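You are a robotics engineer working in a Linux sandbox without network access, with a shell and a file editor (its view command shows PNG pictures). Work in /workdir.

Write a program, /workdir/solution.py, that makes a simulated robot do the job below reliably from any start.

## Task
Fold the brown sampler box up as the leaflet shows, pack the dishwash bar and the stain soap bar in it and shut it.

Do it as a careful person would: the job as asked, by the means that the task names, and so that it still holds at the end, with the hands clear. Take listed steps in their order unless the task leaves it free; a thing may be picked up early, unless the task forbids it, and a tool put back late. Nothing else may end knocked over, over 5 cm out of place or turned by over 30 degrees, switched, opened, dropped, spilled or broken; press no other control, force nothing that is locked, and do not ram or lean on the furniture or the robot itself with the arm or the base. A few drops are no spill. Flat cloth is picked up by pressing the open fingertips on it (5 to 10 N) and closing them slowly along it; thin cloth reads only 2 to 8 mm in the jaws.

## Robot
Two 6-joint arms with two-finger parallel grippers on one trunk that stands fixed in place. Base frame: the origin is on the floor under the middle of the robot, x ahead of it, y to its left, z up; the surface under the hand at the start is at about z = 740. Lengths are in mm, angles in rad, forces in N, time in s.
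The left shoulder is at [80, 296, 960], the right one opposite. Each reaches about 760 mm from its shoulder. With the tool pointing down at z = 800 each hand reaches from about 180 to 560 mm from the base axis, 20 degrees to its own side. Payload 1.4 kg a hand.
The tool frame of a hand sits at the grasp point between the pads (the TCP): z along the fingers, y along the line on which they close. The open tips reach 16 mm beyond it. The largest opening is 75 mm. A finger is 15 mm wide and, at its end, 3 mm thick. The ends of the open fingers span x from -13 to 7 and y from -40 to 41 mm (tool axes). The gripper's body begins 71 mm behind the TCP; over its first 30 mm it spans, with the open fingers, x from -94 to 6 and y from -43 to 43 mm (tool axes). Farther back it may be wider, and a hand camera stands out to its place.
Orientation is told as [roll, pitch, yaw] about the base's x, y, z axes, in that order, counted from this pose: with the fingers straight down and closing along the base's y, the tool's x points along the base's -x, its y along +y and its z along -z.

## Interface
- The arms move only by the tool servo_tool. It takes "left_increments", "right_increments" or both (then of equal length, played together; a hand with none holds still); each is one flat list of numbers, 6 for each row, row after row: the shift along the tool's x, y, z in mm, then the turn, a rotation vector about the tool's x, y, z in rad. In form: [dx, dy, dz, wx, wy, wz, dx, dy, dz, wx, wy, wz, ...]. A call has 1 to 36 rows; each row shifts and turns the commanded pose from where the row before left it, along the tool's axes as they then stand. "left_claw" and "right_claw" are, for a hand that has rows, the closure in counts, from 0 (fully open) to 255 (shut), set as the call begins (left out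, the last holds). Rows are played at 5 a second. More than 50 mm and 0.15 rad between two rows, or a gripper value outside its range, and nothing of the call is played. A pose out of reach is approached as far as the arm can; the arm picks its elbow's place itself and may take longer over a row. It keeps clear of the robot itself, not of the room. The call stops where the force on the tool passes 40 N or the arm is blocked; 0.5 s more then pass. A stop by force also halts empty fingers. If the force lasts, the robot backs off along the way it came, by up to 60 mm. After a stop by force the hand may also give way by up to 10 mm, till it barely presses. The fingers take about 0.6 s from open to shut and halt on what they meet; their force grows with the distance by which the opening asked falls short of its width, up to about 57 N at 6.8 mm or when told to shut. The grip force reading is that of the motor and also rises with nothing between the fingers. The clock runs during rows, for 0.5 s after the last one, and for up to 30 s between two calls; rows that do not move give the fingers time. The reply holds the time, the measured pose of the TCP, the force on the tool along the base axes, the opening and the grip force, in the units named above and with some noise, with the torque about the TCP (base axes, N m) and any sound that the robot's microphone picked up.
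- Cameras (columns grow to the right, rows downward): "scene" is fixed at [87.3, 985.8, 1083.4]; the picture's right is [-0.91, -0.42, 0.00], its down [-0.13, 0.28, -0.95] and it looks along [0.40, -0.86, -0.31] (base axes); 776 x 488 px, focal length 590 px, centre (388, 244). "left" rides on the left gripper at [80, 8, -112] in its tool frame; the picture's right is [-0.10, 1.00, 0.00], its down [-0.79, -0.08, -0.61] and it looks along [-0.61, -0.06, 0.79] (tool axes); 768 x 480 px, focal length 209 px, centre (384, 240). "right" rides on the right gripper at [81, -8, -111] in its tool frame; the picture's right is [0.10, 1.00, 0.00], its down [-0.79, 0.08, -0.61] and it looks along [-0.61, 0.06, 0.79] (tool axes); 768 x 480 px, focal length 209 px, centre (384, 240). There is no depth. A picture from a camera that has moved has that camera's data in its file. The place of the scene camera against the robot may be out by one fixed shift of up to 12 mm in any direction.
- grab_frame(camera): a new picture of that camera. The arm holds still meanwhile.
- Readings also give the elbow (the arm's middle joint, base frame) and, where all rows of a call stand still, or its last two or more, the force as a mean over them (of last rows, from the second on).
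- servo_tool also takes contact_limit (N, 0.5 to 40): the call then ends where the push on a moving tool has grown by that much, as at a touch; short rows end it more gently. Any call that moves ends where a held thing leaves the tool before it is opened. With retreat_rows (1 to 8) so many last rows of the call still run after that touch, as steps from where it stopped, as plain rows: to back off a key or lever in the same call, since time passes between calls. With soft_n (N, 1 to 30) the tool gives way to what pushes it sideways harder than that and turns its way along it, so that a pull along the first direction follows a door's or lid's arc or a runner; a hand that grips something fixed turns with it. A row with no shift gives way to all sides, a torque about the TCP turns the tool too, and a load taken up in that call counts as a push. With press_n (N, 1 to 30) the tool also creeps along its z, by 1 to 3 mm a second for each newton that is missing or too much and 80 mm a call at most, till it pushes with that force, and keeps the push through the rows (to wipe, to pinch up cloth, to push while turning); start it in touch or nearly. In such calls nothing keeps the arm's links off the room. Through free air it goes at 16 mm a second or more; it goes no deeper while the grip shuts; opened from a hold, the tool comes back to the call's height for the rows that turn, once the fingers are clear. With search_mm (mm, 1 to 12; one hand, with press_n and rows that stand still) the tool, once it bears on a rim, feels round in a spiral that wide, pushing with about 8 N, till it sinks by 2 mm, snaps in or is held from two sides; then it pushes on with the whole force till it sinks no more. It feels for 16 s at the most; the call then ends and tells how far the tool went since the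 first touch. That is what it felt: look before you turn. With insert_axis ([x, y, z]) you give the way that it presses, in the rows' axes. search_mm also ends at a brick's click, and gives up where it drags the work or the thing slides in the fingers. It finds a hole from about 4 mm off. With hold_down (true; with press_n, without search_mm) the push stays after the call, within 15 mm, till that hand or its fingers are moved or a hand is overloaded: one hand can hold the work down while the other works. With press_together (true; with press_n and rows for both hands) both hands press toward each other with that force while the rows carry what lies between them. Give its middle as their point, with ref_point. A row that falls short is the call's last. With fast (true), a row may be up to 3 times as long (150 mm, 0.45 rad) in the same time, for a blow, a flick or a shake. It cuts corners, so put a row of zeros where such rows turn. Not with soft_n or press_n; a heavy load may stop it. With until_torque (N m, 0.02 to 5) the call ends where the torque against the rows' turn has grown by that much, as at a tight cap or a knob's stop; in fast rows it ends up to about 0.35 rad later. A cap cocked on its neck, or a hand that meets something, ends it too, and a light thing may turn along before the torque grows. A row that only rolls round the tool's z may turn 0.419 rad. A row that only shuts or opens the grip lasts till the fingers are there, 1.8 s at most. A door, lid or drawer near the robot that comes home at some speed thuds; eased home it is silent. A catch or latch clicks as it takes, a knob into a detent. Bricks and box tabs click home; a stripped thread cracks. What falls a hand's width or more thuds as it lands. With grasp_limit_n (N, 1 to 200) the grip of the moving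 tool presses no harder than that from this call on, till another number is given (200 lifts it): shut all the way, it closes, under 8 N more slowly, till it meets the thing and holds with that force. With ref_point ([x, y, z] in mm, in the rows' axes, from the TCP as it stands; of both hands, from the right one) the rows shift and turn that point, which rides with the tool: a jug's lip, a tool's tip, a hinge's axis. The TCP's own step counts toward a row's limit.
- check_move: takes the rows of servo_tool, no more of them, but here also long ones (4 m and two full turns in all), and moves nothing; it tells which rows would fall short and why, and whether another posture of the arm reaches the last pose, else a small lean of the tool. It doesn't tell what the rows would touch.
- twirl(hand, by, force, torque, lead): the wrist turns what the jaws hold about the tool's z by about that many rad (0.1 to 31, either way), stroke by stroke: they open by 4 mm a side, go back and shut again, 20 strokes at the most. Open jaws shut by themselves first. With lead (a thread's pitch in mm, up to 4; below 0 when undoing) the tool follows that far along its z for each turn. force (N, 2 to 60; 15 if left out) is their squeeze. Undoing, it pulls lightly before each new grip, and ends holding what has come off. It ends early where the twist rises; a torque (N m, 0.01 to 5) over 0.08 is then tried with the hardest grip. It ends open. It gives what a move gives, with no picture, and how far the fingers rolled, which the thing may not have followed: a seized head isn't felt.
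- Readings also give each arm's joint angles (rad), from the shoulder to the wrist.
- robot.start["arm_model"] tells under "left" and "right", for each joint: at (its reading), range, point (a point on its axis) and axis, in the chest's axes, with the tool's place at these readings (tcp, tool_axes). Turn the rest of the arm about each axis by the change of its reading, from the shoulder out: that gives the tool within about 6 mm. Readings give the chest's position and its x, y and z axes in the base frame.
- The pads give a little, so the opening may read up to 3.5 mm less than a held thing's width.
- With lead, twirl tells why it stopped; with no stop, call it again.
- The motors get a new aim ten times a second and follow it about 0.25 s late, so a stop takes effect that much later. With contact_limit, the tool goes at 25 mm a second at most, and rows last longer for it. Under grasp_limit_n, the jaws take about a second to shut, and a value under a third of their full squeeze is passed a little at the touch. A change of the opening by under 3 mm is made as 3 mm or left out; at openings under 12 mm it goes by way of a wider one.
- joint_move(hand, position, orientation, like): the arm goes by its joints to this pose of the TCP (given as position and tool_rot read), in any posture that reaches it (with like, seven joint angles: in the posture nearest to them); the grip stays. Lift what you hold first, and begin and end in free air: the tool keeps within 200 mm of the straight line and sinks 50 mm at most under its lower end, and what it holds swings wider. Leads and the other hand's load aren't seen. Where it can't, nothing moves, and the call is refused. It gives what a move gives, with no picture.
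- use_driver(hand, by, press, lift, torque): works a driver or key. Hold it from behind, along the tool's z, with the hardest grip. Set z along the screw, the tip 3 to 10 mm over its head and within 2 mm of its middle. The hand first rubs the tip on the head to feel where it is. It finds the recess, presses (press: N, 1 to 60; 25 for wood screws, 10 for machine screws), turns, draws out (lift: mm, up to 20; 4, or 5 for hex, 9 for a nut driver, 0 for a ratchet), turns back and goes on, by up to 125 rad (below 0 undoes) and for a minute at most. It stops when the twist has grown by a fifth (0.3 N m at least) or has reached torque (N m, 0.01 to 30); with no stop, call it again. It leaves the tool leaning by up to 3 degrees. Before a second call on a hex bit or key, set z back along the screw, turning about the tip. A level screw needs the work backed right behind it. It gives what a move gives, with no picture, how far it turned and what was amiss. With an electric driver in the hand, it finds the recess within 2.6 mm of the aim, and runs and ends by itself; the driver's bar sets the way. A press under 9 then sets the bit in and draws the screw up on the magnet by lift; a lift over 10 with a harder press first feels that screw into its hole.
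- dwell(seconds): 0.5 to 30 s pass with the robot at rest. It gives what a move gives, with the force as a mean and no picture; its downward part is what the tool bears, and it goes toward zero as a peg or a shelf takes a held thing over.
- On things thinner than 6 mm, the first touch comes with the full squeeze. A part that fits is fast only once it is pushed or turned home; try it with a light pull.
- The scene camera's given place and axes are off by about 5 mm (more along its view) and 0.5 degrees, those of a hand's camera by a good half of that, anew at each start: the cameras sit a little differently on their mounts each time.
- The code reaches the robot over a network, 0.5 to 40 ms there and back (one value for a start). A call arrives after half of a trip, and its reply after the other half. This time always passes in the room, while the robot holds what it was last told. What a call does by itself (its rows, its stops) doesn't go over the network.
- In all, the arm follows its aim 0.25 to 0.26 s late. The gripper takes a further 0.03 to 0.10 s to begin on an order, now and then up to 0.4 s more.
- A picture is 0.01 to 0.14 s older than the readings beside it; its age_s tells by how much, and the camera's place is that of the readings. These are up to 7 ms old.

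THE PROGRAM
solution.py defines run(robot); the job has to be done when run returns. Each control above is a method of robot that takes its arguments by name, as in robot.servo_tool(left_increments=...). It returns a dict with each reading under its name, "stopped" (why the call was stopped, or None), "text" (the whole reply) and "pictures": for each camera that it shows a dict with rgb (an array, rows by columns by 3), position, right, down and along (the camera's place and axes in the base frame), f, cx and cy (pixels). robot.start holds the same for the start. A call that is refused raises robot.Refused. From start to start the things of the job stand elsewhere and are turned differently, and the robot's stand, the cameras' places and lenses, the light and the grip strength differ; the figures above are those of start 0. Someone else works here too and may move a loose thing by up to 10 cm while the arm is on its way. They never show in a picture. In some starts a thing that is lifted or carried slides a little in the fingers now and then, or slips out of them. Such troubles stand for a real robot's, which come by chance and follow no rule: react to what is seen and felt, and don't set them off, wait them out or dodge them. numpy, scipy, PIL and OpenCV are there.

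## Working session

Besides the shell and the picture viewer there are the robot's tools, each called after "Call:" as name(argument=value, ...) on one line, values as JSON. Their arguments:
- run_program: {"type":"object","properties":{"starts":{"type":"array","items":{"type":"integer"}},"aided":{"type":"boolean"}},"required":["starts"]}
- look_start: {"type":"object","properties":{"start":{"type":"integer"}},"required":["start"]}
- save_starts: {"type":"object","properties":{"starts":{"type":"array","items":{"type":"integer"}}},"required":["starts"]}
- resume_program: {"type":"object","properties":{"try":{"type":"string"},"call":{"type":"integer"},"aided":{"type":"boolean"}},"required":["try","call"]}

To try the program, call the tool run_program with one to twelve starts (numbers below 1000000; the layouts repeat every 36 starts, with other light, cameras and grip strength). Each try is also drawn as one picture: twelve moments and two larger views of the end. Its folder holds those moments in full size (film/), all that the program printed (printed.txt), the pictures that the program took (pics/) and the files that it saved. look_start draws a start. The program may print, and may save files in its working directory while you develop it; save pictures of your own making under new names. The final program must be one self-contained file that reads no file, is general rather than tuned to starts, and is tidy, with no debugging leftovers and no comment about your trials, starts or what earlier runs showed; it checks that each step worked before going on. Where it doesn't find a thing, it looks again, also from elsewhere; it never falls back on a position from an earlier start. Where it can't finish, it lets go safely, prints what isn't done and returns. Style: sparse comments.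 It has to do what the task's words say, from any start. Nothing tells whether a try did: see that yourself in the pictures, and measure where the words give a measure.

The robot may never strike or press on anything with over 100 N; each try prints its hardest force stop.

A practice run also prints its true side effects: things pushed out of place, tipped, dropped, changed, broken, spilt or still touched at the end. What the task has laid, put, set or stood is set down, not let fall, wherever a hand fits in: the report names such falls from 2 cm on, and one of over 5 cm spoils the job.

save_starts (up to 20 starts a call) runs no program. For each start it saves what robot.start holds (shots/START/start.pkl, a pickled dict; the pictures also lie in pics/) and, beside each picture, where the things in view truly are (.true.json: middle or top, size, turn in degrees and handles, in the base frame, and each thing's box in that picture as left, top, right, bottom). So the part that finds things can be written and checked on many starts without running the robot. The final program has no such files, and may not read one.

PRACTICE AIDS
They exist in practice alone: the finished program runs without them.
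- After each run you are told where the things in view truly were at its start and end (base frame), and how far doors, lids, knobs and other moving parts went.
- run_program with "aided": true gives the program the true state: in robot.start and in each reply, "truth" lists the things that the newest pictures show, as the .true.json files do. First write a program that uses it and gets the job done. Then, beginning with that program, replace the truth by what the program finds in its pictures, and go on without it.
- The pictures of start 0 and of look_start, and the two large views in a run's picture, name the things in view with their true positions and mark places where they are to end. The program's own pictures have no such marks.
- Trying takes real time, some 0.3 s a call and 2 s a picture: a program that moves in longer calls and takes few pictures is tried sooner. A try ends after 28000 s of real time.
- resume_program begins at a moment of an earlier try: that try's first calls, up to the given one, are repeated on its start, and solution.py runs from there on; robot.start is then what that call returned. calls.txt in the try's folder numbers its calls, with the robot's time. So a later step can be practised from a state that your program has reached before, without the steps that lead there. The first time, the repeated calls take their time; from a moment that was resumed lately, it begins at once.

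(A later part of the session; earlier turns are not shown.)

```bash
cd /workdir && cat src/5_fold.py
```

```text
# ---------------------------------------------------------------- folding

WALL_GRIP = at([0, -78.2, 35], down())


def ear_name(su, sv):
    return f"{'right' if su > 0 else 'left'} {'back' if sv > 0 else 'front'} ear"


def front_point(u, wall, top, inner, s):
    """The point that lies s along the inner wall."""
    angles, lengths = np.cumsum([wall, top, inner]), np.array([58.2, 6.7, s])
    return np.array([u, -81.5 - lengths @ cos(angles), HALF + lengths @ sin(angles)])


def behind_lid(back, lid, s):
    """The shut fingers against the lid's outside, s from its hinge."""
    angles, lengths = np.array([back, back + lid, back + lid - 90]), np.array([58, s, 4])
    tilt = np.interp(back + lid, [40, 90, 150], [43, 31, 20])
    return eye_pose(0, 81.5 + lengths @ cos(angles), HALF + lengths @ sin(angles), tilt=-tilt)


def over_bar(x, y, yaw, z):
    along = np.array([cos(yaw), sin(yaw), 0])
    return at([x, y, TABLE + z], rot(np.cross(along, Z), 12) @ down(-along))


class Job(Bench):

    # ---- flaps in general

    def inspect(self, arm, flap):
        box = np.eye(4)
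        self.look(arm, flap.tool(box, -120, self.rig.clear), flap.tool(box, 25, self.rig.clear - 20))

    def free_edge(self, flap):
        """Where the flap's edge is, outside its flat hinge and over the table, and its slope."""
        T = inv(self.B) @ panels(self.state)[NAMES.index(flap.name)]
        edge, way = apply(T, flap.hinge + flap.out * flap.length), T[:3, :3] @ flap.out
        return (edge - flap.hinge) @ flap.out, edge[2], np.degrees(np.arctan2(way[2], way @ flap.out))

    def pinch(self, arm, flap):
        """One fingertip holds the card down by the crease while the other picks at its edge."""
        B, inner, angle, width = self.B, -flap.outer, self.angle(flap.name), flap.span + 6
        out, axis = B[:3, :3] @ flap.out, B[:3, :3] @ flap.axis
        above = flap.tool(B, flap.length * cos(angle) - flap.span, 0, -2.3, -width)
        arm.travel(up(above, 11 + flap.length * sin(angle)), width, settle=2)
        arm.move(up(above, 1), step=6)
        arm.here()
        arm.move(arm.goal, push=-19 * Z, point=tip(inner, 30), n=2)
        arm.stay(width=0, grip=13, hold=4)
        arm.here()
        start, finger = arm.goal, tip(inner, arm.width)
        pivot = apply(start, tip(inner, arm.width + 6))

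        def rolled(deg):
            return about(pivot, rot(axis, deg)) @ start

        roll = next((deg for deg in range(flap.roll, 26, -4) if arm.fits(rolled(deg + 4))), 26)
        arm.move(rolled(8), push=-19 * Z - 2 * out, point=finger, n=2)
        arc = [rolled(deg) for deg in np.linspace(14, roll, roll // 7)]
        arm.move(arc, push=-19 * Z - 4 * out, point=finger, turn=.14)
        arm.move(up(rolled(roll - 12), 4), push=-Z)
        arm.move(up(rolled(roll - 16), 10), width, n=2)
        arm.move(up(above, 55))

    def scoop_lean(self, arm, flap):
        x = self.free_edge(flap)[0] + 10
        return next((deg for deg in (20, 16, 12) if arm.fits(flap.tool(self.B, x, 8, -deg - 3, 60))), 8)

    def scoop(self, arm, flap, lean):
        """Get the outer finger under the raised edge and shut the jaws while rising."""
        B = self.B
        x, z, slope = self.free_edge(flap)
        low = max(2.5, z - 30)
        width = min(75, (z - low) / (tan(lean) + tan(slope)) / cos(lean) + 24)
        under = x - (z - low) * tan(lean) - 2
        radius = max(20, flap.length - (z - low) / cos(lean) - 4)
        arm.travel(flap.tool(B, x + 7, low + 6, -lean, width), width, settle=2)
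        arm.move([flap.tool(B, along, low, -lean, width) for along in (x + 5, under)], n=2)
        arm.settle()
        bitten = flap.tool(B, under, low, -lean, width / 2)
        arm.move(bitten, 0, grip=14, n=2, hold=3)
        way = between(bitten, flap.held(B, radius, 90 - lean), 0, n=20)
        arm.move([way[k] for k in (1, 3, 5, 8, 11, 15, 19)], 0, grip=22, n=1)
        arm.stay(width=0, hold=1)

    def clamp(self, arm, flap):
        x, z, slope = self.free_edge(flap)
        T = flap.tool(self.B, x - 20 * cos(slope), z - 20 * sin(slope), np.clip(slope - 90, -12, 12))
        arm.travel(T, 40)
        arm.stay(width=0, hold=2)
        arm.move(flap.held(self.B, flap.length - 20, np.clip(slope, 78, 102)), n=3)

    def take(self, arm, flap):
        """Get the flap between the jaws, nearly upright. After a miss, it is raised more first."""
        for _ in range(6):
            slope, lean = self.free_edge(flap)[2], self.scoop_lean(arm, flap)
            ready = self.angle(flap.name) > max(14, 32 - lean) + 4 * self.misses[flap.name]
            try:
                if not ready:
                    self.pinch(arm, flap)
                elif slope < 60:
                    self.scoop(arm, flap, lean)
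                else:
                    self.clamp(arm, flap)
                if ready and 1 < arm.width < 4.8:
                    return True
            except HeldUp:
                arm.rise(55, 75)
            if ready:
                arm.rise(60, min(75, arm.width + 40))
                self.misses[flap.name] = min(3, self.misses[flap.name] + 1)
                self.expect({flap.name: (slope + 10, 20)})
                return False
            self.expect({flap.name: (self.angle(flap.name) + 14, 12)})
            self.inspect(arm, flap)
        return False

    def check_hold(self, arm, most=4.8):
        if not 1 < arm.width < most:
            raise Failed('the box is not in the jaws')

    def feel_hinge(self, arm, flap):
        """Stand the held flap upright; it then tells where its hinge is. Gives the grip's radius."""
        reach = apply(inv(self.B) @ arm.goal, tip()) - flap.hinge - HALF * Z
        arm.move(flap.held(self.B, np.hypot(reach @ flap.out, reach[2]), 90))
        arm.settle()
        arm.here()
        reach = apply(inv(self.B) @ arm.goal, tip()) - flap.hinge - HALF * Z
        self.expect({flap.name: (60, 20)}, self.B @ pose(reach * [1, 1, 0]))
        return reach[2]

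    def bend(self, arm, flap, radius, angle, seconds=0):
        """Bend the held flap to the angle, keep it there, and come back upright."""
        arc = [flap.held(self.B, radius, a) for a in np.linspace(90, angle, int(abs(angle - 90) / 7) + 2)]
        arm.move(arc[1:])
        arm.settle()
        self.rig.dwell(seconds)
        arm.move(arc[-2::-1])
        self.check_hold(arm)

    def carry(self, arms, *way):
        """Take the box along by what the arms hold, just clear of the table."""
        frames = [self.B]
        for B in [up(B, 3) for B in (self.B, *way)] + [way[-1]]:
            frames += between(frames[-1], B, 18, .1)
        self.rig.play({arm: arm.plan([B @ inv(self.B) @ arm.goal for B in frames[1:]], n=1) for arm in arms})
        self.expect(B=way[-1])

    # ---- leaflet step 2

    def fold_sides(self):
        self.park(self.right)
        first = self.near_side()
        second = SIDES[-first.out[0]]
        self.fold_side(first, self.site(second, 8))
        self.fold_side(second, (self.front(360), 80, 0))

    def fold_side(self, flap, then):
        """Crease a side till it stands by itself, turning the box to face the hands on the way."""
        arm, far = self.left, 147
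        reverse = Flap(flap.name, flap.hinge[:2], flap.length, -V)
        work = self.front(360, 80), 130, 15
        if flap is SIDES[-1]:
            work = np.interp(self.edge, [215, 315], [340, 420]), 125, np.interp(self.edge, [215, 315], [38, 56])
        for _ in range(9):
            self.inspect(arm, flap if arm.easy(flap.tool(self.B, 25, 0)) else reverse)
            rest = self.angle(flap.name)
            if 83 < rest < 90 and abs(wrap(self.state[2])) < 30:
                return
            if rest < 40 or not any(arm.easy(grip.tool(self.B, 45, 0)) for grip in (flap, reverse)):
                self.bring(flap)
            costs = [self.route(work, grip.held(np.eye(4), 40, 90))[0]
                     + 999 * (not arm.easy(grip.tool(self.B, 45, 0))) for grip in (flap, reverse)]
            grip = flap if costs[0] < costs[1] + 15 else reverse
            if not self.take(arm, grip):
                continue
            radius = self.feel_hinge(arm, grip)
            _, way, share = self.route(work, inv(self.B) @ arm.goal)
            self.carry([arm], *way)
            if grip is flap and share == 1:
                if rest > 88:
                    self.bend(arm, flap, radius, 73 - .7 * (rest - 87), 3)
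                else:
                    far = min(155, far + 1.5 * (87 - rest) * (rest > 70))
                    self.bend(arm, flap, radius, far, 10)
                self.expect({flap.name: (86, 8)})
                self.carry([arm], *self.route(then, inv(self.B) @ arm.goal)[1])
            self.expect({ear_name(flap.out[0], sv): (-8, 12) for sv in (-1, 1)})
            arm.rise(55, 40)
        raise Failed(f'the {flap.name} does not stand')

    # ---- leaflet step 3

    def fold_ears(self):
        """One hand holds the side while the other folds its ear; then they change over."""
        for su, x in ((1, self.front(360, 55)), (-1, self.front(375, 100))):
            if min(self.angle(ear_name(su, sv)) for sv in (-1, 1)) > 80:
                continue
            self.park(self.left)
            self.look(self.right, eye_pose(0, -170, 120, -V), eye_pose(su * 60, -130, 100, -V))
            if su > 0 and self.angle('inner wall') < 8:
                self.touch(self.right, apply(self.B, [0, -150, 0]))
            self.hold_side(self.right, su, -1)
            self.carry([self.right], frame(x, 70, 0))
            self.right.settle()
            self.right.bear(6)
            self.fold_ear(self.left, su, 1)
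            self.hold_side(self.left, su, 1)
            self.left.bear(6)
            self.leave_side(self.right, su)
            self.fold_ear(self.right, su, -1)
            self.leave_side(self.left, su)

    def hold_side(self, arm, su, sv):
        lean = 45 * cos(self.angle(SIDES[su].name))
        arm.travel(self.B @ eye_pose(su * (86.5 + lean), sv * 38, 38, sv * V, -40 * sv), 34)
        arm.stay(width=0, hold=2)
        self.check_hold(arm)
        self.expect({SIDES[su].name: (90, 3)}, self.B @ pose(U * su * lean))

    def leave_side(self, arm, su):
        arm.here()
        T, inward = arm.goal, -su * self.B[:3, 0]
        arm.move([shift(T, inward * 13), shift(T, inward * 19)], 30, n=2)
        arm.move([shift(T, inward * 8), shift(T, inward * 8 + 65 * Z)])
        self.expect({SIDES[su].name: (88, 3)})

    def fold_ear(self, arm, su, sv):
        name, width = ear_name(su, sv), 56
        R = rot(U, -38 * sv) @ down(sv * V)
        outer, hinge = np.sign(R[0, 1] * su), np.array([su * 87.5, sv * 78.2, 0])
        corners = np.array([(x, y, -back) for back, xs, thick in ((0, (7, -8), 3), (30, (7, -32), 11.5))
                            for x in xs for y in (0, thick)])

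        def beside(finger, angle, z, clearance=-1, radius=47):
            """This finger against the ear's outer face."""
            along, face = (sv * V * cos(a) - su * U * sin(a) for a in (angle, angle - 90))
            shape = corners * [1, finger, 1] @ R.T
            depth = shape @ face
            touch = np.average(shape, 0, np.exp((depth.min() - depth) / 3))
            point = hinge + along * (radius - touch @ along) + face * (HALF + clearance - depth.min())
            return self.B @ at(point + Z * z, R, tip(finger, width))

        def sweep(finger, start, end):
            arm.move([beside(finger, a, z) for a, z in np.linspace((start, 14), (end, 30), 7)], n=1)

        for _ in range(5):
            self.look(arm, eye_pose(su * 10, sv * 170, 120, sv * V), eye_pose(su * 60, sv * 135, 100, sv * V))
            angle = self.angle(name)
            if angle > 80:
                return
            if angle < 38:
                arm.travel(beside(outer, angle, 14, 12, 30), width)
                sweep(outer, angle + 15, 103)
                arm.move([beside(outer, 75, 30), beside(outer, 50, 30, 6), beside(outer, 50, 80, 6)], n=2)
                self.expect({name: (50, 15)})
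            else:
                arm.travel(beside(-outer, angle, 14, 10), width)
                sweep(-outer, angle + 10, 140)
                arm.move(self.B @ at(hinge + [-su * 2.5, -sv * 36, 30], R), 0, n=2, hold=3)
                back = [(140, 30, 0), (115, 30, 0), (90, 30, 8), (90, 80, 8)]
                arm.move([beside(-outer, *numbers) for numbers in back], width, n=2)
                self.expect({name: (88, 15)})
        raise Failed(f'the {name} does not stay in')

    # ---- leaflet steps 4 and 5

    def front_angles(self):
        return [self.angle(name) for name in ('front wall', 'wall top', 'inner wall')]

    def look_at_front(self):
        z = self.rig.clear
        self.look(self.right, eye_pose(-20, -240, z), eye_pose(-70, -135, z))

    def fold_front(self):
        self.park(self.left)
        for _ in range(7):
            self.look_at_front()
            wall, top, inner = self.front_angles()
            if wall > 85 and top + inner > 168:
                return
            if wall < 18:
                if not self.take(self.right, INNER):
                    continue
                self.expect({'inner wall': (70, 10)})
                self.carry([self.right], frame(self.front(370, 70), 50, 0))
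                self.right.settle()
            self.look(self.left, eye_pose(-20, 200, self.rig.clear), eye_pose(-35, 70, self.rig.clear))
            self.left.press(self.B @ eye_pose(-35, 25, 3, tilt=-20), 14, 0)
            if wall < 18:
                self.raise_front()
                self.look_at_front()
            if self.angle('front wall') >= 18:
                self.roll_front()
            self.left.here()
            self.left.move([shift(self.left.goal, d) for d in ([0, 0, 0], [0, 15, 75], [0, 120, 110])])
        raise Failed('the front wall does not lock')

    def raise_front(self):
        arm, B = self.right, self.B
        self.check_hold(arm)
        grip = apply(inv(B) @ arm.true(), tip())
        radius = np.linalg.norm((grip - INNER.hinge - HALF * Z)[1:])

        def holding(wall, inner):
            return B @ eye_pose(*front_point(grip[0], wall, 0, inner, radius), tilt=90 - wall - inner)

        arm.move([holding(*angles) for angles in np.linspace((8, 70), (80, 15), 8)], hold=3)
        arm.move([holding(*angles) for angles in ((68, 22), (56, 30), (44, 36))])
        arm.rise(50, 30)
        self.expect({'front wall': (36, 12), 'inner wall': (36, 12)})

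    def roll_front(self):
        """The far finger rolls the inner wall over while the near one backs the front wall; then
        the gripper's body presses on the top till the tabs go home."""
        arm, B, u = self.right, self.B, -52
        wall, top, inner = self.front_angles()

        def rolling(wall, top, inner, tilt=42, width=54, clearance=0):
            face = -np.array([0, sin(wall + top + inner), cos(wall + top + inner)])
            point = front_point(u, wall, top, inner, 38) + face * (HALF + clearance)
            return B @ at(point, rot(U, tilt) @ down(), tip(1, width + 2))

        def astride(v, z, pitch, tilt=0):
            return B @ at([u, v, z], rot(U, tilt) @ rot(V, pitch) @ down(), tip() - 8 * U)

        arm.travel(rolling(wall, top, inner, clearance=18), 54)
        arm.move([rolling(a, top, b) for a, b in np.linspace((wall, inner), (91, inner + 12), 6)])
        arm.move([rolling(91, top, b) for b in np.linspace(inner + 12, 90 - max(0, top - 5), 5)[1:]])
        arm.settle()
        for top, inner, tilt in ((5, 108, 34), (12, 122, 24), (25, 130, 14)):
            width = (front_point(u, 90, top, inner, 38)[1] - HALF * cos(top + inner) + 83) / cos(tilt) - 1
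            arm.move(rolling(90.5, top, inner, tilt, width), width, n=3, off=arm.off)
        arm.move(astride(-74, 13, 8, 3), 20, n=4)
        arm.settle()
        arm.move(astride(-78.5, 12, 8), 0, n=3, hold=2)
        arm.move(astride(-78.5, 12, 13), 0, grip=8, push=-5 * Z, n=3)
        clicks = self.rig.clicks
        for pitch in (16, 19, 22, 25):
            if self.rig.clicks < clicks + 2:
                arm.move(astride(-78.5, 12, pitch), push=-10 * Z, n=2)
        arm.stay(width=14, n=2)
        arm.rise(70, 30)
        if self.rig.clicks > clicks:
            self.expect({'front wall': (90, 5), 'wall top': (82, 5), 'inner wall': (97, 5)})
        else:
            self.expect({'front wall': (75, 15), 'wall top': (55, 15), 'inner wall': (85, 15)})
        self.expect({ear_name(su, -1): (90, 3) for su in (-1, 1)})

    # ---- leaflet steps 6 and 7

    def fold_lid(self):
        """The right hand holds the box by its front wall while the left one works on the lid."""
        self.park(self.left)
        self.look_at_front()
        self.right.travel(self.B @ WALL_GRIP, 36)
        self.right.stay(width=0, grip=30, hold=4)
        self.check_hold(self.right, 13)
        if max(self.angle(flap.name) for flap in WINGS.values()) < 10:
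            self.raise_back()
        need = self.edge + 152
        self.fold_wing(WINGS[1], (345, 40, 4), (345, 40, 4))
        self.fold_wing(WINGS[-1], (max(380, need - 70), 35, np.interp(need, [390, 470], [-4, -18])),
                       (self.front(375, 78), 35, 3))
        self.fold_lid_flap()
        self.raise_back()
        self.right.rise(60, 36)
        self.seat_top()

    def seat_top(self):
        """Press the tabs fully home, so that the front wall's top lies flat."""
        self.look_at_front()
        with suppress(HeldUp):
            self.right.press(self.B @ at([0, -78, 61], down(-V)), 18, 0)
            for newtons in (23, 26, 28, 30):
                if self.right.load < 30:
                    self.right.bear(newtons)
        self.right.rise(50)

    def place_box(self, x, y, yaw):
        self.carry([self.right], frame(x, y, yaw))
        self.right.move(self.right.goal, push=-5 * Z, n=1)
        self.check_hold(self.right, 13)

    def raise_back(self):
        """Tip the box so that a finger gets under the lid, and push the back wall upright."""
        self.place_box(self.front(360), 35, 0)
        arm, B, grip = self.left, self.B, self.right.goal
        end = 153 + max(0, 50 * cos(self.angle('lid flap')))
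        arm.travel(B @ behind_lid(5, 0, end + 20), 0, settle=0)
        self.right.move(B @ about(np.array([0, -83, -2]), rot(U, 20)) @ inv(B) @ grip)
        arm.move([B @ behind_lid(back, 0, end - 28) for back in (10, 22)])
        self.right.move(grip, push=-5 * Z)
        arm.move([B @ behind_lid(back, 0, end - 28) for back in np.linspace(28, 95, 9)], hold=3)
        arm.move([B @ behind_lid(back, 0, end - 28) for back in np.linspace(85, 12, 7)])
        arm.move([B @ behind_lid(12, 0, end + 25), up(B @ behind_lid(12, 0, end + 25), 70)])
        self.expect({'back wall': (28, 12)})
        self.look(arm, eye_pose(-40, 290, self.rig.clear), eye_pose(-40, 150, self.rig.clear))
        if self.angle('back wall') < 10:
            raise Failed('the back wall was not creased')

    def lay_lid(self):
        """Press the lid back on the table, which backs the work on its flaps."""
        if self.angle('back wall') > 6:
            hinge, spot = np.array([0, 81.5, HALF]), np.array([0, 215, 4.0])
            arc = [self.B @ eye_pose(*apply(about(hinge, rot(U, back)), spot), V)
                   for back in np.linspace(self.angle('back wall') + 10, 0, 6)]
            self.left.travel(arc[0], 30, settle=0)
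            self.left.move(arc[1:], hold=10)
            self.left.move(arc[-2::-1])
            self.expect({'back wall': (3, 6)})

    def fold_wing(self, flap, place, work):
        arm = self.left
        self.lay_lid()
        for _ in range(7):
            if 91 < self.angle(flap.name) < 100:
                return
            self.place_box(*place)
            self.expect({'back wall': (self.angle('back wall'), 5)})
            self.inspect(arm, flap)
            rest = self.angle(flap.name)
            if not self.take(arm, flap):
                continue
            if work != place:
                self.carry([arm, self.right], frame(*work))
            radius = self.feel_hinge(arm, flap)
            if rest > 99:
                self.bend(arm, flap, radius, 81 - .7 * (rest - 95), 3)
                arm.rise(55, 40)
            else:
                arm.move([flap.held(self.B, radius, a) for a in np.linspace(97, 130, 6)])
                self.flatten(arm, flap, 171 if rest < 75 else 178)
            self.expect({flap.name: (95, 10), 'back wall': (2, 5)})
            self.inspect(arm, flap)
        raise Failed(f'the {flap.name} does not stand')

    def flatten(self, arm, flap, last):
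        """The inner finger stands on the lid while the outer one rolls the wing down on it."""
        B = self.B
        push = -8 * Z - 3 * B[:3, :3] @ flap.out

        def spanning(angle, lift=0):
            x, z = 63 + 38 * cos(angle) + HALF * sin(angle), 38 * sin(angle) - HALF * cos(angle) - HALF
            width = np.hypot(x, z)
            return flap.tool(B, -63, 3 + lift, np.degrees(np.arctan2(z, x)), -width), width

        arm.move(*spanning(130, 4), n=3)
        arm.settle()
        for angle, finger, rows in ((145, -1, 2), (158, -1, 2), (last, 1, 4)):
            T, width = spanning(angle)
            arm.move(T, width, push=push, point=tip(finger * flap.outer, width), n=rows)
        self.rig.dwell(6)
        for angle in (145, 110, 80):
            T, width = spanning(angle)
            arm.move(T, width, push=-3 * Z, point=tip(-flap.outer, width), n=2)
        arm.move(up(arm.goal, 50))

    def fold_lid_flap(self):
        arm, flap = self.left, LID_FLAP
        self.lay_lid()
        for _ in range(6):
            if self.angle(flap.name) > 72:
                return
            self.place_box(375, 35, 0)
            self.inspect(arm, flap)
            far = 144 if self.angle(flap.name) > 60 else 137
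            if not self.take(arm, flap):
                continue
            self.bend(arm, flap, self.feel_hinge(arm, flap), far, 8)
            arm.rise(55, 40)
            self.expect({flap.name: (80, 10), 'back wall': (2, 5)})
            self.inspect(arm, flap)
        raise Failed('the lid flap does not stand')

    # ---- packing and leaflet step 8

    def look_inside(self):
        """Forget the packed bars that are not seen in their places; gives the view from above."""
        view = self.look(self.right, *[eye_pose(0, v, self.rig.clear, -V) for v in (-170, -10)])[-1]
        top = np.array([[(u, v, 21) for u in range(-18, 19, 4)] for v in range(-30, 31, 4)])
        self.packed = {name: u for name, u in self.packed.items()
                       if view.lookup(view.card, apply(self.B, top + u * U)).mean() < .4}
        return view

    def pack(self):
        self.park(self.left)
        for _ in range(8):
            view = self.look_inside()
            names = [name for name in BARS if name not in self.packed]
            if not names:
                return
            inside = (abs(apply(inv(self.B), GRID)[..., :2]) < 75).all(2)
            strays = {name: find_bar([view], name, inside) for name in names}
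            name = max(names, key=lambda name: strays[name] is not None)
            place = self.tidy_bars(names, -120)[0] if strays[name] is None else strays[name]
            u = -34 if 34 in self.packed.values() else 34
            if self.pack_bar(place, u):
                self.packed[name] = u
        raise Failed('the bars could not be packed')

    def pack_bar(self, place, u):
        """Carry a bar low over the table, lift it over the front wall and set it down. If it meets
        something on the way, it is put back."""
        arm, local = self.right, apply(inv(self.B), [*place[:2], TABLE])
        in_box, in_front = abs(local).max() < 75, local[1] < -150
        heading = np.degrees(np.arctan2(*(place[:2] - arm.points[0, :2])[::-1]))
        place = np.r_[place[:2], heading + wrap(2 * (place[2] - heading)) / 2]
        slot, gate = (np.r_[apply(self.B, [u, v, 0])[:2], self.state[2] + 90] for v in (0, -150))
        arm.travel(over_bar(*place, 28), 62 if in_box else 75)
        arm.move(over_bar(*place, 3 + 3 * in_box), off=arm.off)
        arm.stay(width=0, grip=30, hold=4)
        if in_front:
            legs = [np.linspace((*place, 36), (*gate, 36), 5), [(*gate, 82), (*slot, 82), (*slot, 17)]]
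        else:
            z = 14 if in_box else self.rig.clear
            legs = [np.linspace((*place, z), (*slot, z), 5), [(*slot, 17)]]
        try:
            for leg in [[(*place, 14)]] + legs:
                if 46 < arm.width < 57:
                    arm.move([over_bar(*numbers) for numbers in leg], turn=.14)
            packed = 46 < arm.width < 57
            if packed:
                arm.settle()
                arm.move(over_bar(*slot, 5), step=6)
        except HeldUp:
            packed = False
            arm.travel(over_bar(*place, 15))
            arm.move(over_bar(*place, 3 + 3 * in_box), step=6)
        arm.move(arm.goal, 59, n=3)
        arm.move(up(arm.goal, 100))
        return packed

    def shut(self):
        """The right hand backs the box, then tucks the flap in while the left one brings the lid down."""
        left, right = self.left, self.right
        for _ in range(4):
            self.look_at_front()
            back, lid, B = self.angle('back wall'), self.angle('lid'), self.B
            if back + lid > 175:
                return

            def stop(v, z):
                return B @ at([0, v, z], rot(U, 35) @ down(), tip(1, 6))

            right.travel(stop(-95, 40), 0)
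            right.move(stop(-85, 40), off=right.off)
            left.travel(B @ behind_lid(max(3, back - 15), lid, 200), 0, settle=0)
            way = [(max(4, back - 12), lid, 145)] + list(np.linspace((max(12, back), lid, 130), (91, lid, 130), 9))
            way += list(np.linspace((91, lid, 130), (91, 60, 115), 7)[1:])
            left.move([B @ behind_lid(*numbers) for numbers in way])
            right.move([stop(-115, 45), stop(-115, 90), stop(-105, 90)])
            right.settle()
            left.move(B @ behind_lid(91, 66, 110))
            left.settle()
            right.move(stop(-62, 88), off=right.off, step=10)
            right.settle()
            self.rig.play({left: left.plan(B @ behind_lid(91, 75, 110), n=4, off=left.off),
                           right: right.plan(stop(-66, 74), n=4, off=right.off)})
            right.move([stop(-100, 80), stop(-130, 140)])
            for lid in (82, 86, 90):
                left.move(B @ behind_lid(90, lid, 110), push=-6 * Z, hold=1)
            left.rise(90)
            self.expect({'back wall': (89, 6), 'lid': (88, 20), 'lid flap': (88, 3)})
            self.park(left)
            self.rig.dwell(4)
        raise Failed('the lid does not stay shut')

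    def push_back(self):
        """Leave the box wholly on the table."""
        lack = self.edge + 96 - self.state[0]
        if lack > 0:
            start = self.B @ eye_pose(-106, 0, 22)
            self.left.travel(start, 75)
            self.left.move(shift(start, (lack + 14) * U), step=8)
            self.left.move([start, up(start, 90)])
            self.expect(B=shift(self.B, lack * U))

    def let_go(self):
        for arm in (self.left, self.right):
            with suppress(Failed):
                arm.rise(100, min(75, arm.width + 25))
        for arm in (self.left, self.right):
            with suppress(Failed):
                self.park(arm)

    def attempt(self, step):
        """Every step skips what is already done, so after a mishap it can be begun again."""
        for tries_left in (3, 2, 1, 0):
            try:
                return step()
            except Failed:
                if not tries_left:
                    raise
                self.let_go()
                self.spread[3:] = np.where(abs(self.prior[3:]) > 5, 15, self.spread[3:])

    def steps(self):
        return [(self.prepare, 'finding the blank'), (self.tidy_bars, 'finding the bars'),
                (self.fold_sides, 'the sides'), (self.fold_ears, 'the ears'),
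                (self.fold_front, 'the front wall'), (self.fold_lid, 'the back wall, wings and flap'),
                (self.pack, 'packing the bars'), (self.shut, 'shutting the lid'),
                (self.push_back, "moving the box from the table's edge")]


def run(robot):
    job = Job(robot)
    steps = job.steps()
    try:
        while steps:
            job.attempt(steps[0][0])
            steps.pop(0)
        print('The box is folded, packed and shut.')
    except (Failed, robot.Refused) as trouble:
        print(f'Stopped, as {trouble}. Not done: ' + ', '.join(name for _, name in steps) + '.')
    job.let_go()
```

```bash
cd /workdir && cat dev/tail.py dev/make.sh dev/brief.sh dev/last.sh dev/ed.py dev/m1.py; ls; free -m; nproc
```

```text
# ================================================================ development harness
import pickle, sys, time, traceback, types
np.set_printoptions(precision=1, suppress=True, linewidth=250)
LONG = {n: n for n in NAMES}
LONG.update({'right wing': 'right lid wing', 'left wing': 'left lid wing'})
SHORT = 'RS LS RB LB RF LF FW TOP IN BK LID RW LW FL'.split()


TRACE = []


class Proxy:
    def __init__(s, robot):
        s.r, s.start, s.calls, s.truth, s.t, s.npic = robot, robot.start, 0, {}, 0, 0
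        s.note(robot.start)

    def note(s, r):
        t = r.get('truth') or []
        s.truth.update({k['name'].replace('brown sampler box', '').strip(): k for k in (t['things'] if isinstance(t, dict) else t)})
        s.t = r.get('time_s', s.t)
        if 'held thing' in (r.get('stopped') or ''): print('  slip', where())
        elif r.get('stopped'): print('  STOP', s.calls, r['stopped'][11:90].replace('the force on the tool passed its limit', 'F'), where())
        elif 'short by' in r.get('text', ''): print('  SHORT', s.calls, where(), [l[:90] for l in r['text'].split('\n') if 'short by' in l])
        for h in ('left', 'right'):
            if h + '_force' in r and np.linalg.norm(r[h + '_force']) > 29: print('  F', h[0], np.round(r[h + '_force']), where())
        if TRACE and where().split(':')[0].split('>')[-1] in TRACE: print('   ', s.calls, where(), *[(np.round(r[h + '_force']), r[h + '_gripper_width']) for h in TRACE[-1]])
        if 'heard' in r.get('text', ''): print('  ', r['text'][r['text'].index('heard'):].split('\n')[0], where())
        return r

    def servo_tool(s, **k): s.calls += 1; return s.note(s.r.servo_tool(**k))
    def dwell(s, **k): s.calls += 1; return s.note(s.r.dwell(**k))
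    def grab_frame(s, **k): s.calls += 1; s.npic += 1; return s.note(s.r.grab_frame(**k))

    def state(s):
        if '' not in s.truth: return None
        b = s.truth['']
        return np.r_[b['centre'][:2], b['yaw'], [s.truth.get(LONG[n], {}).get('now', 0) for n in NAMES[1:]]]


def where():
    fs = [f for f in traceback.extract_stack() if f.filename.endswith(('solution.py', 'prog.py')) and f.name not in ('where', 'note', 'servo_tool', 'play', 'move', 'run', 'inner', 'main', 'look_', 'stay', 'dev_run', 'attempt', '<lambda>', 'look', 'snap', '_', 'inspect', 'look_over', 'look_at_front', 'settle', 'travel', 'step_')]
    return '>'.join(f.name for f in fs[-2:]) + f':{fs[-1].lineno}' if fs else ''


def gauge(job):
    return getattr(job, 'G', np.eye(4))


def true_state(job):
    s = job.rig.robot.state()
    if s is None: return None
    B = gauge(job) @ frame(*s[:3])
    return np.r_[B[:2, 3], np.degrees(np.arctan2(B[1, 0], B[0, 0])), s[3:]]


def slim(v):
    return dict(arm=v.arm.name, camera=v.expected(), q=v.q, errors=v.arm.errors.copy(), call=v.call)


def hook(cls, name):
    def deco(f):
        old = getattr(cls, name)
        def inner(*a, **k): return f(old, *a, **k)
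        setattr(cls, name, inner)
    return deco


LOG = []
USE_TRUTH = False


@hook(View, '__init__')
def _(old, self, arm, picture):
    old(self, arm, picture); self.call = arm.rig.robot.calls


View.__getstate__ = lambda s: {k: v for k, v in s.__dict__.items() if not (isinstance(v, np.ndarray) and v.size > 1000)}
Bench.__getstate__ = lambda s: {**s.__dict__, 'first_views': []}
Rig.__getstate__ = lambda s: {**s.__dict__, 'robot': None, 'reply': {k: v for k, v in s.reply.items() if k != 'pictures'}}


@hook(Bench, 'study')
def _(old, job, arm, poses):
    n = len(job.sightings); views = old(job, arm, poses); s = job.rig.robot.state()
    m = np.array([gap(frame(*job.places[e]) @ loc, v.expected()) for v, e, loc, _ in job.sightings if v.arm is arm] or [np.zeros(6)])
    if s is not None: job.G = job.B @ inv(frame(*s[:3]))
    print(f'study {arm.name[0]} t{job.rig.robot.t:.0f}', [int(v.inliers) for v, *_ in job.sightings[n:]], 'chi', max([0] + [int((lambda d: d @ I @ d)(gap(frame(*job.places[e]) @ loc, v.expected()))) for v, e, loc, I in job.sightings]), job.state[:3], '' if s is None else s[:3])
    LOG.append(dict(kind='study', views=[slim(v) for v in views], truth=s, state=job.state.copy()))
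    return views


@hook(Bench, 'chart')
def _(old, job):
    old(job); print('edge', job.edge, 'true', apply(inv(gauge(job)), [job.edge, 150, 740])[0].round()); cv2.imwrite('room.png', np.clip(job.room * 4, 0, 255).astype('u1'))


@hook(Bench, 'touch')
def _(old, job, arm, *a):
    old(job, arm, *a); print('sag', arm.name[0], round(arm.sag, 1))


@hook(Bench, 'seek_bar')
def _(old, job, name):
    p = old(job, name); t = job.rig.robot.truth.get(name)
    e = t and np.r_[p[:2] - apply(gauge(job), t['centre'])[:2], wrap(2 * (p[2] - t['yaw'] - np.degrees(gauge(job)[1, 0]))) / 2]
    print('bar', name[:4], p, 'err', e, 'c', job.rig.robot.calls); return p


@hook(Bench, 'fit')
def _(old, job, views, reach):
    prior, spread = job.prior.copy(), job.spread.copy()
    state, quality = old(job, views, reach); t = true_state(job)
    LOG.append(dict(kind='fit', views=[slim(v) for v in views], truth=t, state=state.copy(), prior=prior, spread=spread, reach=reach, where=where(), quality=quality))
    txt = f'L{len(LOG) - 1} c{job.rig.robot.calls} t{job.rig.robot.t:.0f} {where().split(":")[0].split(">")[-1]} q{quality:.2f} {np.round(state[:3]).astype(int)} '
    if t is None:
        txt += ' '.join(f'{n}{a:.0f}' for n, a, sp in zip(SHORT, state[3:], spread[3:]) if sp > 4)
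    else:
        e = state - t; e[2] = wrap(e[2])
        txt += f'e{e[:3]} ' + ' '.join(f'{n}{a:.0f}({d:+.0f})' for n, a, d, sp in zip(SHORT, t[3:], e[3:], spread[3:]) if sp > 4 or abs(d) > 5)
    print(txt)
    return (t, 1) if USE_TRUTH and t is not None else (state, quality)


def mark(job, tag):
    p = job.rig.robot
    print(f'MARK {tag} c{p.calls} t{p.t:.0f} pics{p.npic} real{time.time() - T0:.0f} cpu{time.process_time():.0f}')
    pickle.dump((p.calls, p.t, p.truth, job), open(f'mark_{tag}.pkl', 'wb'))


def dev_run(robot, main, resume=None):
    global T0
    mod = types.ModuleType(__name__); mod.__dict__.update(globals()); sys.modules[__name__] = mod
    T0 = time.time(); sys.stdout = open('out.txt', 'w', buffering=1); p = Proxy(robot)
    if resume:
        START = pickle.load(open('/workdir/shots/0/start.pkl', 'rb'))
        p.calls, p.t, truth, job = pickle.load(open(f'/workdir/runs/{resume}.pkl', 'rb')); p.truth = {**truth, **p.truth}; job.rig.robot = p
        job.__dict__ = {**Job(Proxy(types.SimpleNamespace(start=START))).__dict__, **job.__dict__}; job.packed = dict(job.packed)
    else:
        job = Job(p)
    try:
        main(job)
    except Exception:
        print(traceback.format_exc()[-500:] if not isinstance(sys.exc_info()[1], Failed) else f'GAVE UP {sys.exc_info()[1]}')
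    finally:
        mark(job, 'end'); pickle.dump(LOG, open('log.pkl', 'wb'))


@hook(Bench, 'look')
def _(old, job, *a):
    r = old(job, *a); p = job.rig.robot
    pickle.dump((p.calls, p.t, p.truth, job), open(f'mark_c{p.calls}.pkl', 'wb')); return r


@hook(Job, 'pack_bar')
def _(old, job, place, u):
    r = old(job, place, u); print('pack', place, u, r); return r


@hook(Job, 'let_go')
def _(old, job):
    e = sys.exc_info()
    if e[1]: print('FAILED', e[1], '>'.join(f'{f.name}:{f.lineno}' for f in traceback.extract_tb(e[2])[1:] if f.name not in ('inner', 'move', 'play', '_')))
    old(job)


@hook(Job, 'feel_hinge')
def _(old, job, arm, flap):
    r = old(job, arm, flap); t = true_state(job)
    print(f'  felt r{r:.0f} w{arm.width}', '' if t is None else apply(inv(frame(*t[:3])) @ job.B, flap.hinge)[:2] - flap.hinge[:2]); return r


def chain_(job, first='prepare', last='push_back'):
    names = 'prepare tidy_bars fold_sides fold_ears fold_front fold_lid pack shut push_back'.split()
    for n in names[names.index(first):names.index(last) + 1]:
        job.attempt(getattr(job, n)); mark(job, n)
    if last == 'push_back':
        job.let_go(); s = job.rig.robot.state()
        if s is not None: print('END', ' '.join(f'{n}{a:.0f}' for n, a in zip(SHORT, s[3:])))


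PEEK = {}


@hook(Rig, 'play')
def _(old, rig, *a, **k):
    try:
        old(rig, *a, **k)
    finally:
        w = where()
        if PEEK and w.split(':')[0].split('>')[-1] in PEEK['in']:
            p = rig.robot; t0 = {n: id(v) for n, v in p.truth.items()}
            for cam in PEEK.get('cams', ['scene']): p.grab_frame(camera=cam)
            s = p.state()
            print('   P', p.calls, w.split('>')[-1], np.round(s[:3]), *[f"{n}{s[3 + SHORT.index(n)]:.0f}{'?' * (t0.get(LONG[NAMES[1 + SHORT.index(n)]]) == id(p.truth.get(LONG[NAMES[1 + SHORT.index(n)]])))}" for n in PEEK['show'].split()], *[(np.round(rig.reply[h + '_force']), rig.reply[h + '_gripper_width']) for h in PEEK.get('arms', [])])
cd /workdir; cat src/[0-9]_*.py > dev/prog.py
if [ -n "$1" ]; then cat dev/prog.py dev/tail.py dev/$1.py > solution.py; python3 -c "import ast;ast.parse(open('solution.py').read())"; fi
# usage: brief.sh [run prefix] [width]: only what went amiss, at most 14 lines a run
n=${1:-$(ls /workdir/runs | tail -1 | cut -c1-3)}
sh /workdir/dev/last.sh $n ${2:-120} | python3 -c "
import sys,re,collections
k=0; seen=collections.Counter(); looks=collections.Counter()
for l in sys.stdin:
    l=l.rstrip()
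    if l.startswith('=='): k=0; seen.clear(); looks.clear(); print(l); continue
    m=re.match(r'L\d+ c\d+ t\d+ (\S+) q(\S+) \[.*?\] (e\[(.*?)\])?',l)
    if m:
        looks[m[1]]+=1
        e=[abs(float(x)) for x in (m[4] or '0').split()]
        if float(m[2])>.86 and max(e)<5.5: continue
    elif l.startswith('MARK end'): print(l[5:].split(' real')[0], {a:b for a,b in looks.items() if b>dict(fold_side=4,fold_ear=12,take=5,fold_front=4,fold_wing=4,look_inside=3,shut=2,fold_lid_flap=2,raise_back=2,look_over=2,bring=2).get(a,3)}); continue
    elif re.match(r' *(slip|felt|heard|sag|edge|MARK|bar |study|F [lr]|pack.*True)',l) and not 'thud' in l: continue
    l=re.sub(r'row \d+ \((\w)\w+ hand\): F at (\d+) N \(the reading\w*',r'\1 \2N',l); l=re.sub(r'hand out of reach, approached as far as the arm can: ','',l)
    key=re.sub(r'\d+','',l)[:40]; seen[key]+=1
    if not re.match('END|GAVE',l):
        if seen[key]>2: continue
        k+=1
        if k>14: continue
    print(l)
"
# usage: last.sh [run prefix] [width] [grep -v pattern]
n=${1:-$(ls /workdir/runs | tail -1 | cut -c1-3)}
for d in $([ -d /workdir/runs/$n ] && echo /workdir/runs/$n || echo /workdir/runs/$n*); do echo "== $(basename $d)"; sed 's/\.0,/,/g; s/\.0\]/]/g; s/  */ /g; s/\[ /[/g; s/\. / /g; s/\.\]/]/g' $d/out.txt | grep -v '^ *[~^]*$' | grep -v "${3:-xxxx}" | cut -c1-${2:-170}; done
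def sub(f,a,b,n=1):
    f={'g':'1_geom','r':'2_robot','v':'3_vision','j':'4_job','f':'5_fold'}.get(f,f); f=f if '/' in f else f'/workdir/src/{f}.py'
    s=open(f).read(); assert s.count(a)>=1,(f,a); assert n==0 or s.count(a)==n,(f,a,s.count(a)); open(f,'w').write(s.replace(a,b))
def block(f,start,end,new):
    f={'g':'1_geom','r':'2_robot','v':'3_vision','j':'4_job','f':'5_fold'}.get(f,f); f=f if '/' in f else f'/workdir/src/{f}.py'
    s=open(f).read(); assert s.count(start)==1,(start,s.count(start)); a=s.index(start); b=s.index(end,a+1) if end else len(s); open(f,'w').write(s[:a]+new+s[b:])


def main(job):
    job.spread = STEADY.copy(); arm = job.right; p = job.rig.robot
    print(arm.limits)
    T = job.B @ INNER.tool(np.eye(4), -120, job.rig.clear); d = unit((T[:3, 3] - arm.points[0]) * [1, 1, 0])
    for k in (-15, -5, 0, 4, 8, 12, -15):
        arm.travel(shift(T, d * k), 75, settle=0)
        for wait in (0, 2):
            if wait: job.rig.dwell(wait)
            v = View(arm, job.rig.picture(arm)); st, q = job.fit([v], 60)
            print(k, wait, np.round(arm.q, 2).tolist(), np.round(job.rig.reply['right_force']), job.rig.reply['right_elbow'], st[:3] - true_state(job)[:3], job.rig.reply['right_joint angles'][2])
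        job.rig.robot.grab_frame(camera='scene')
        arm.travel(job.B @ INNER.tool(np.eye(4), 25, 90), 75, settle=0)
def run(robot): dev_run(robot, main, '054_start16/mark_c354')
dev
pics
runs
shots
solution.py
src
start0
               total        used        free      shared  buff/cache   available
Mem:            3984         348        3600          13         263        3635
Swap:              0           0           0
2
```

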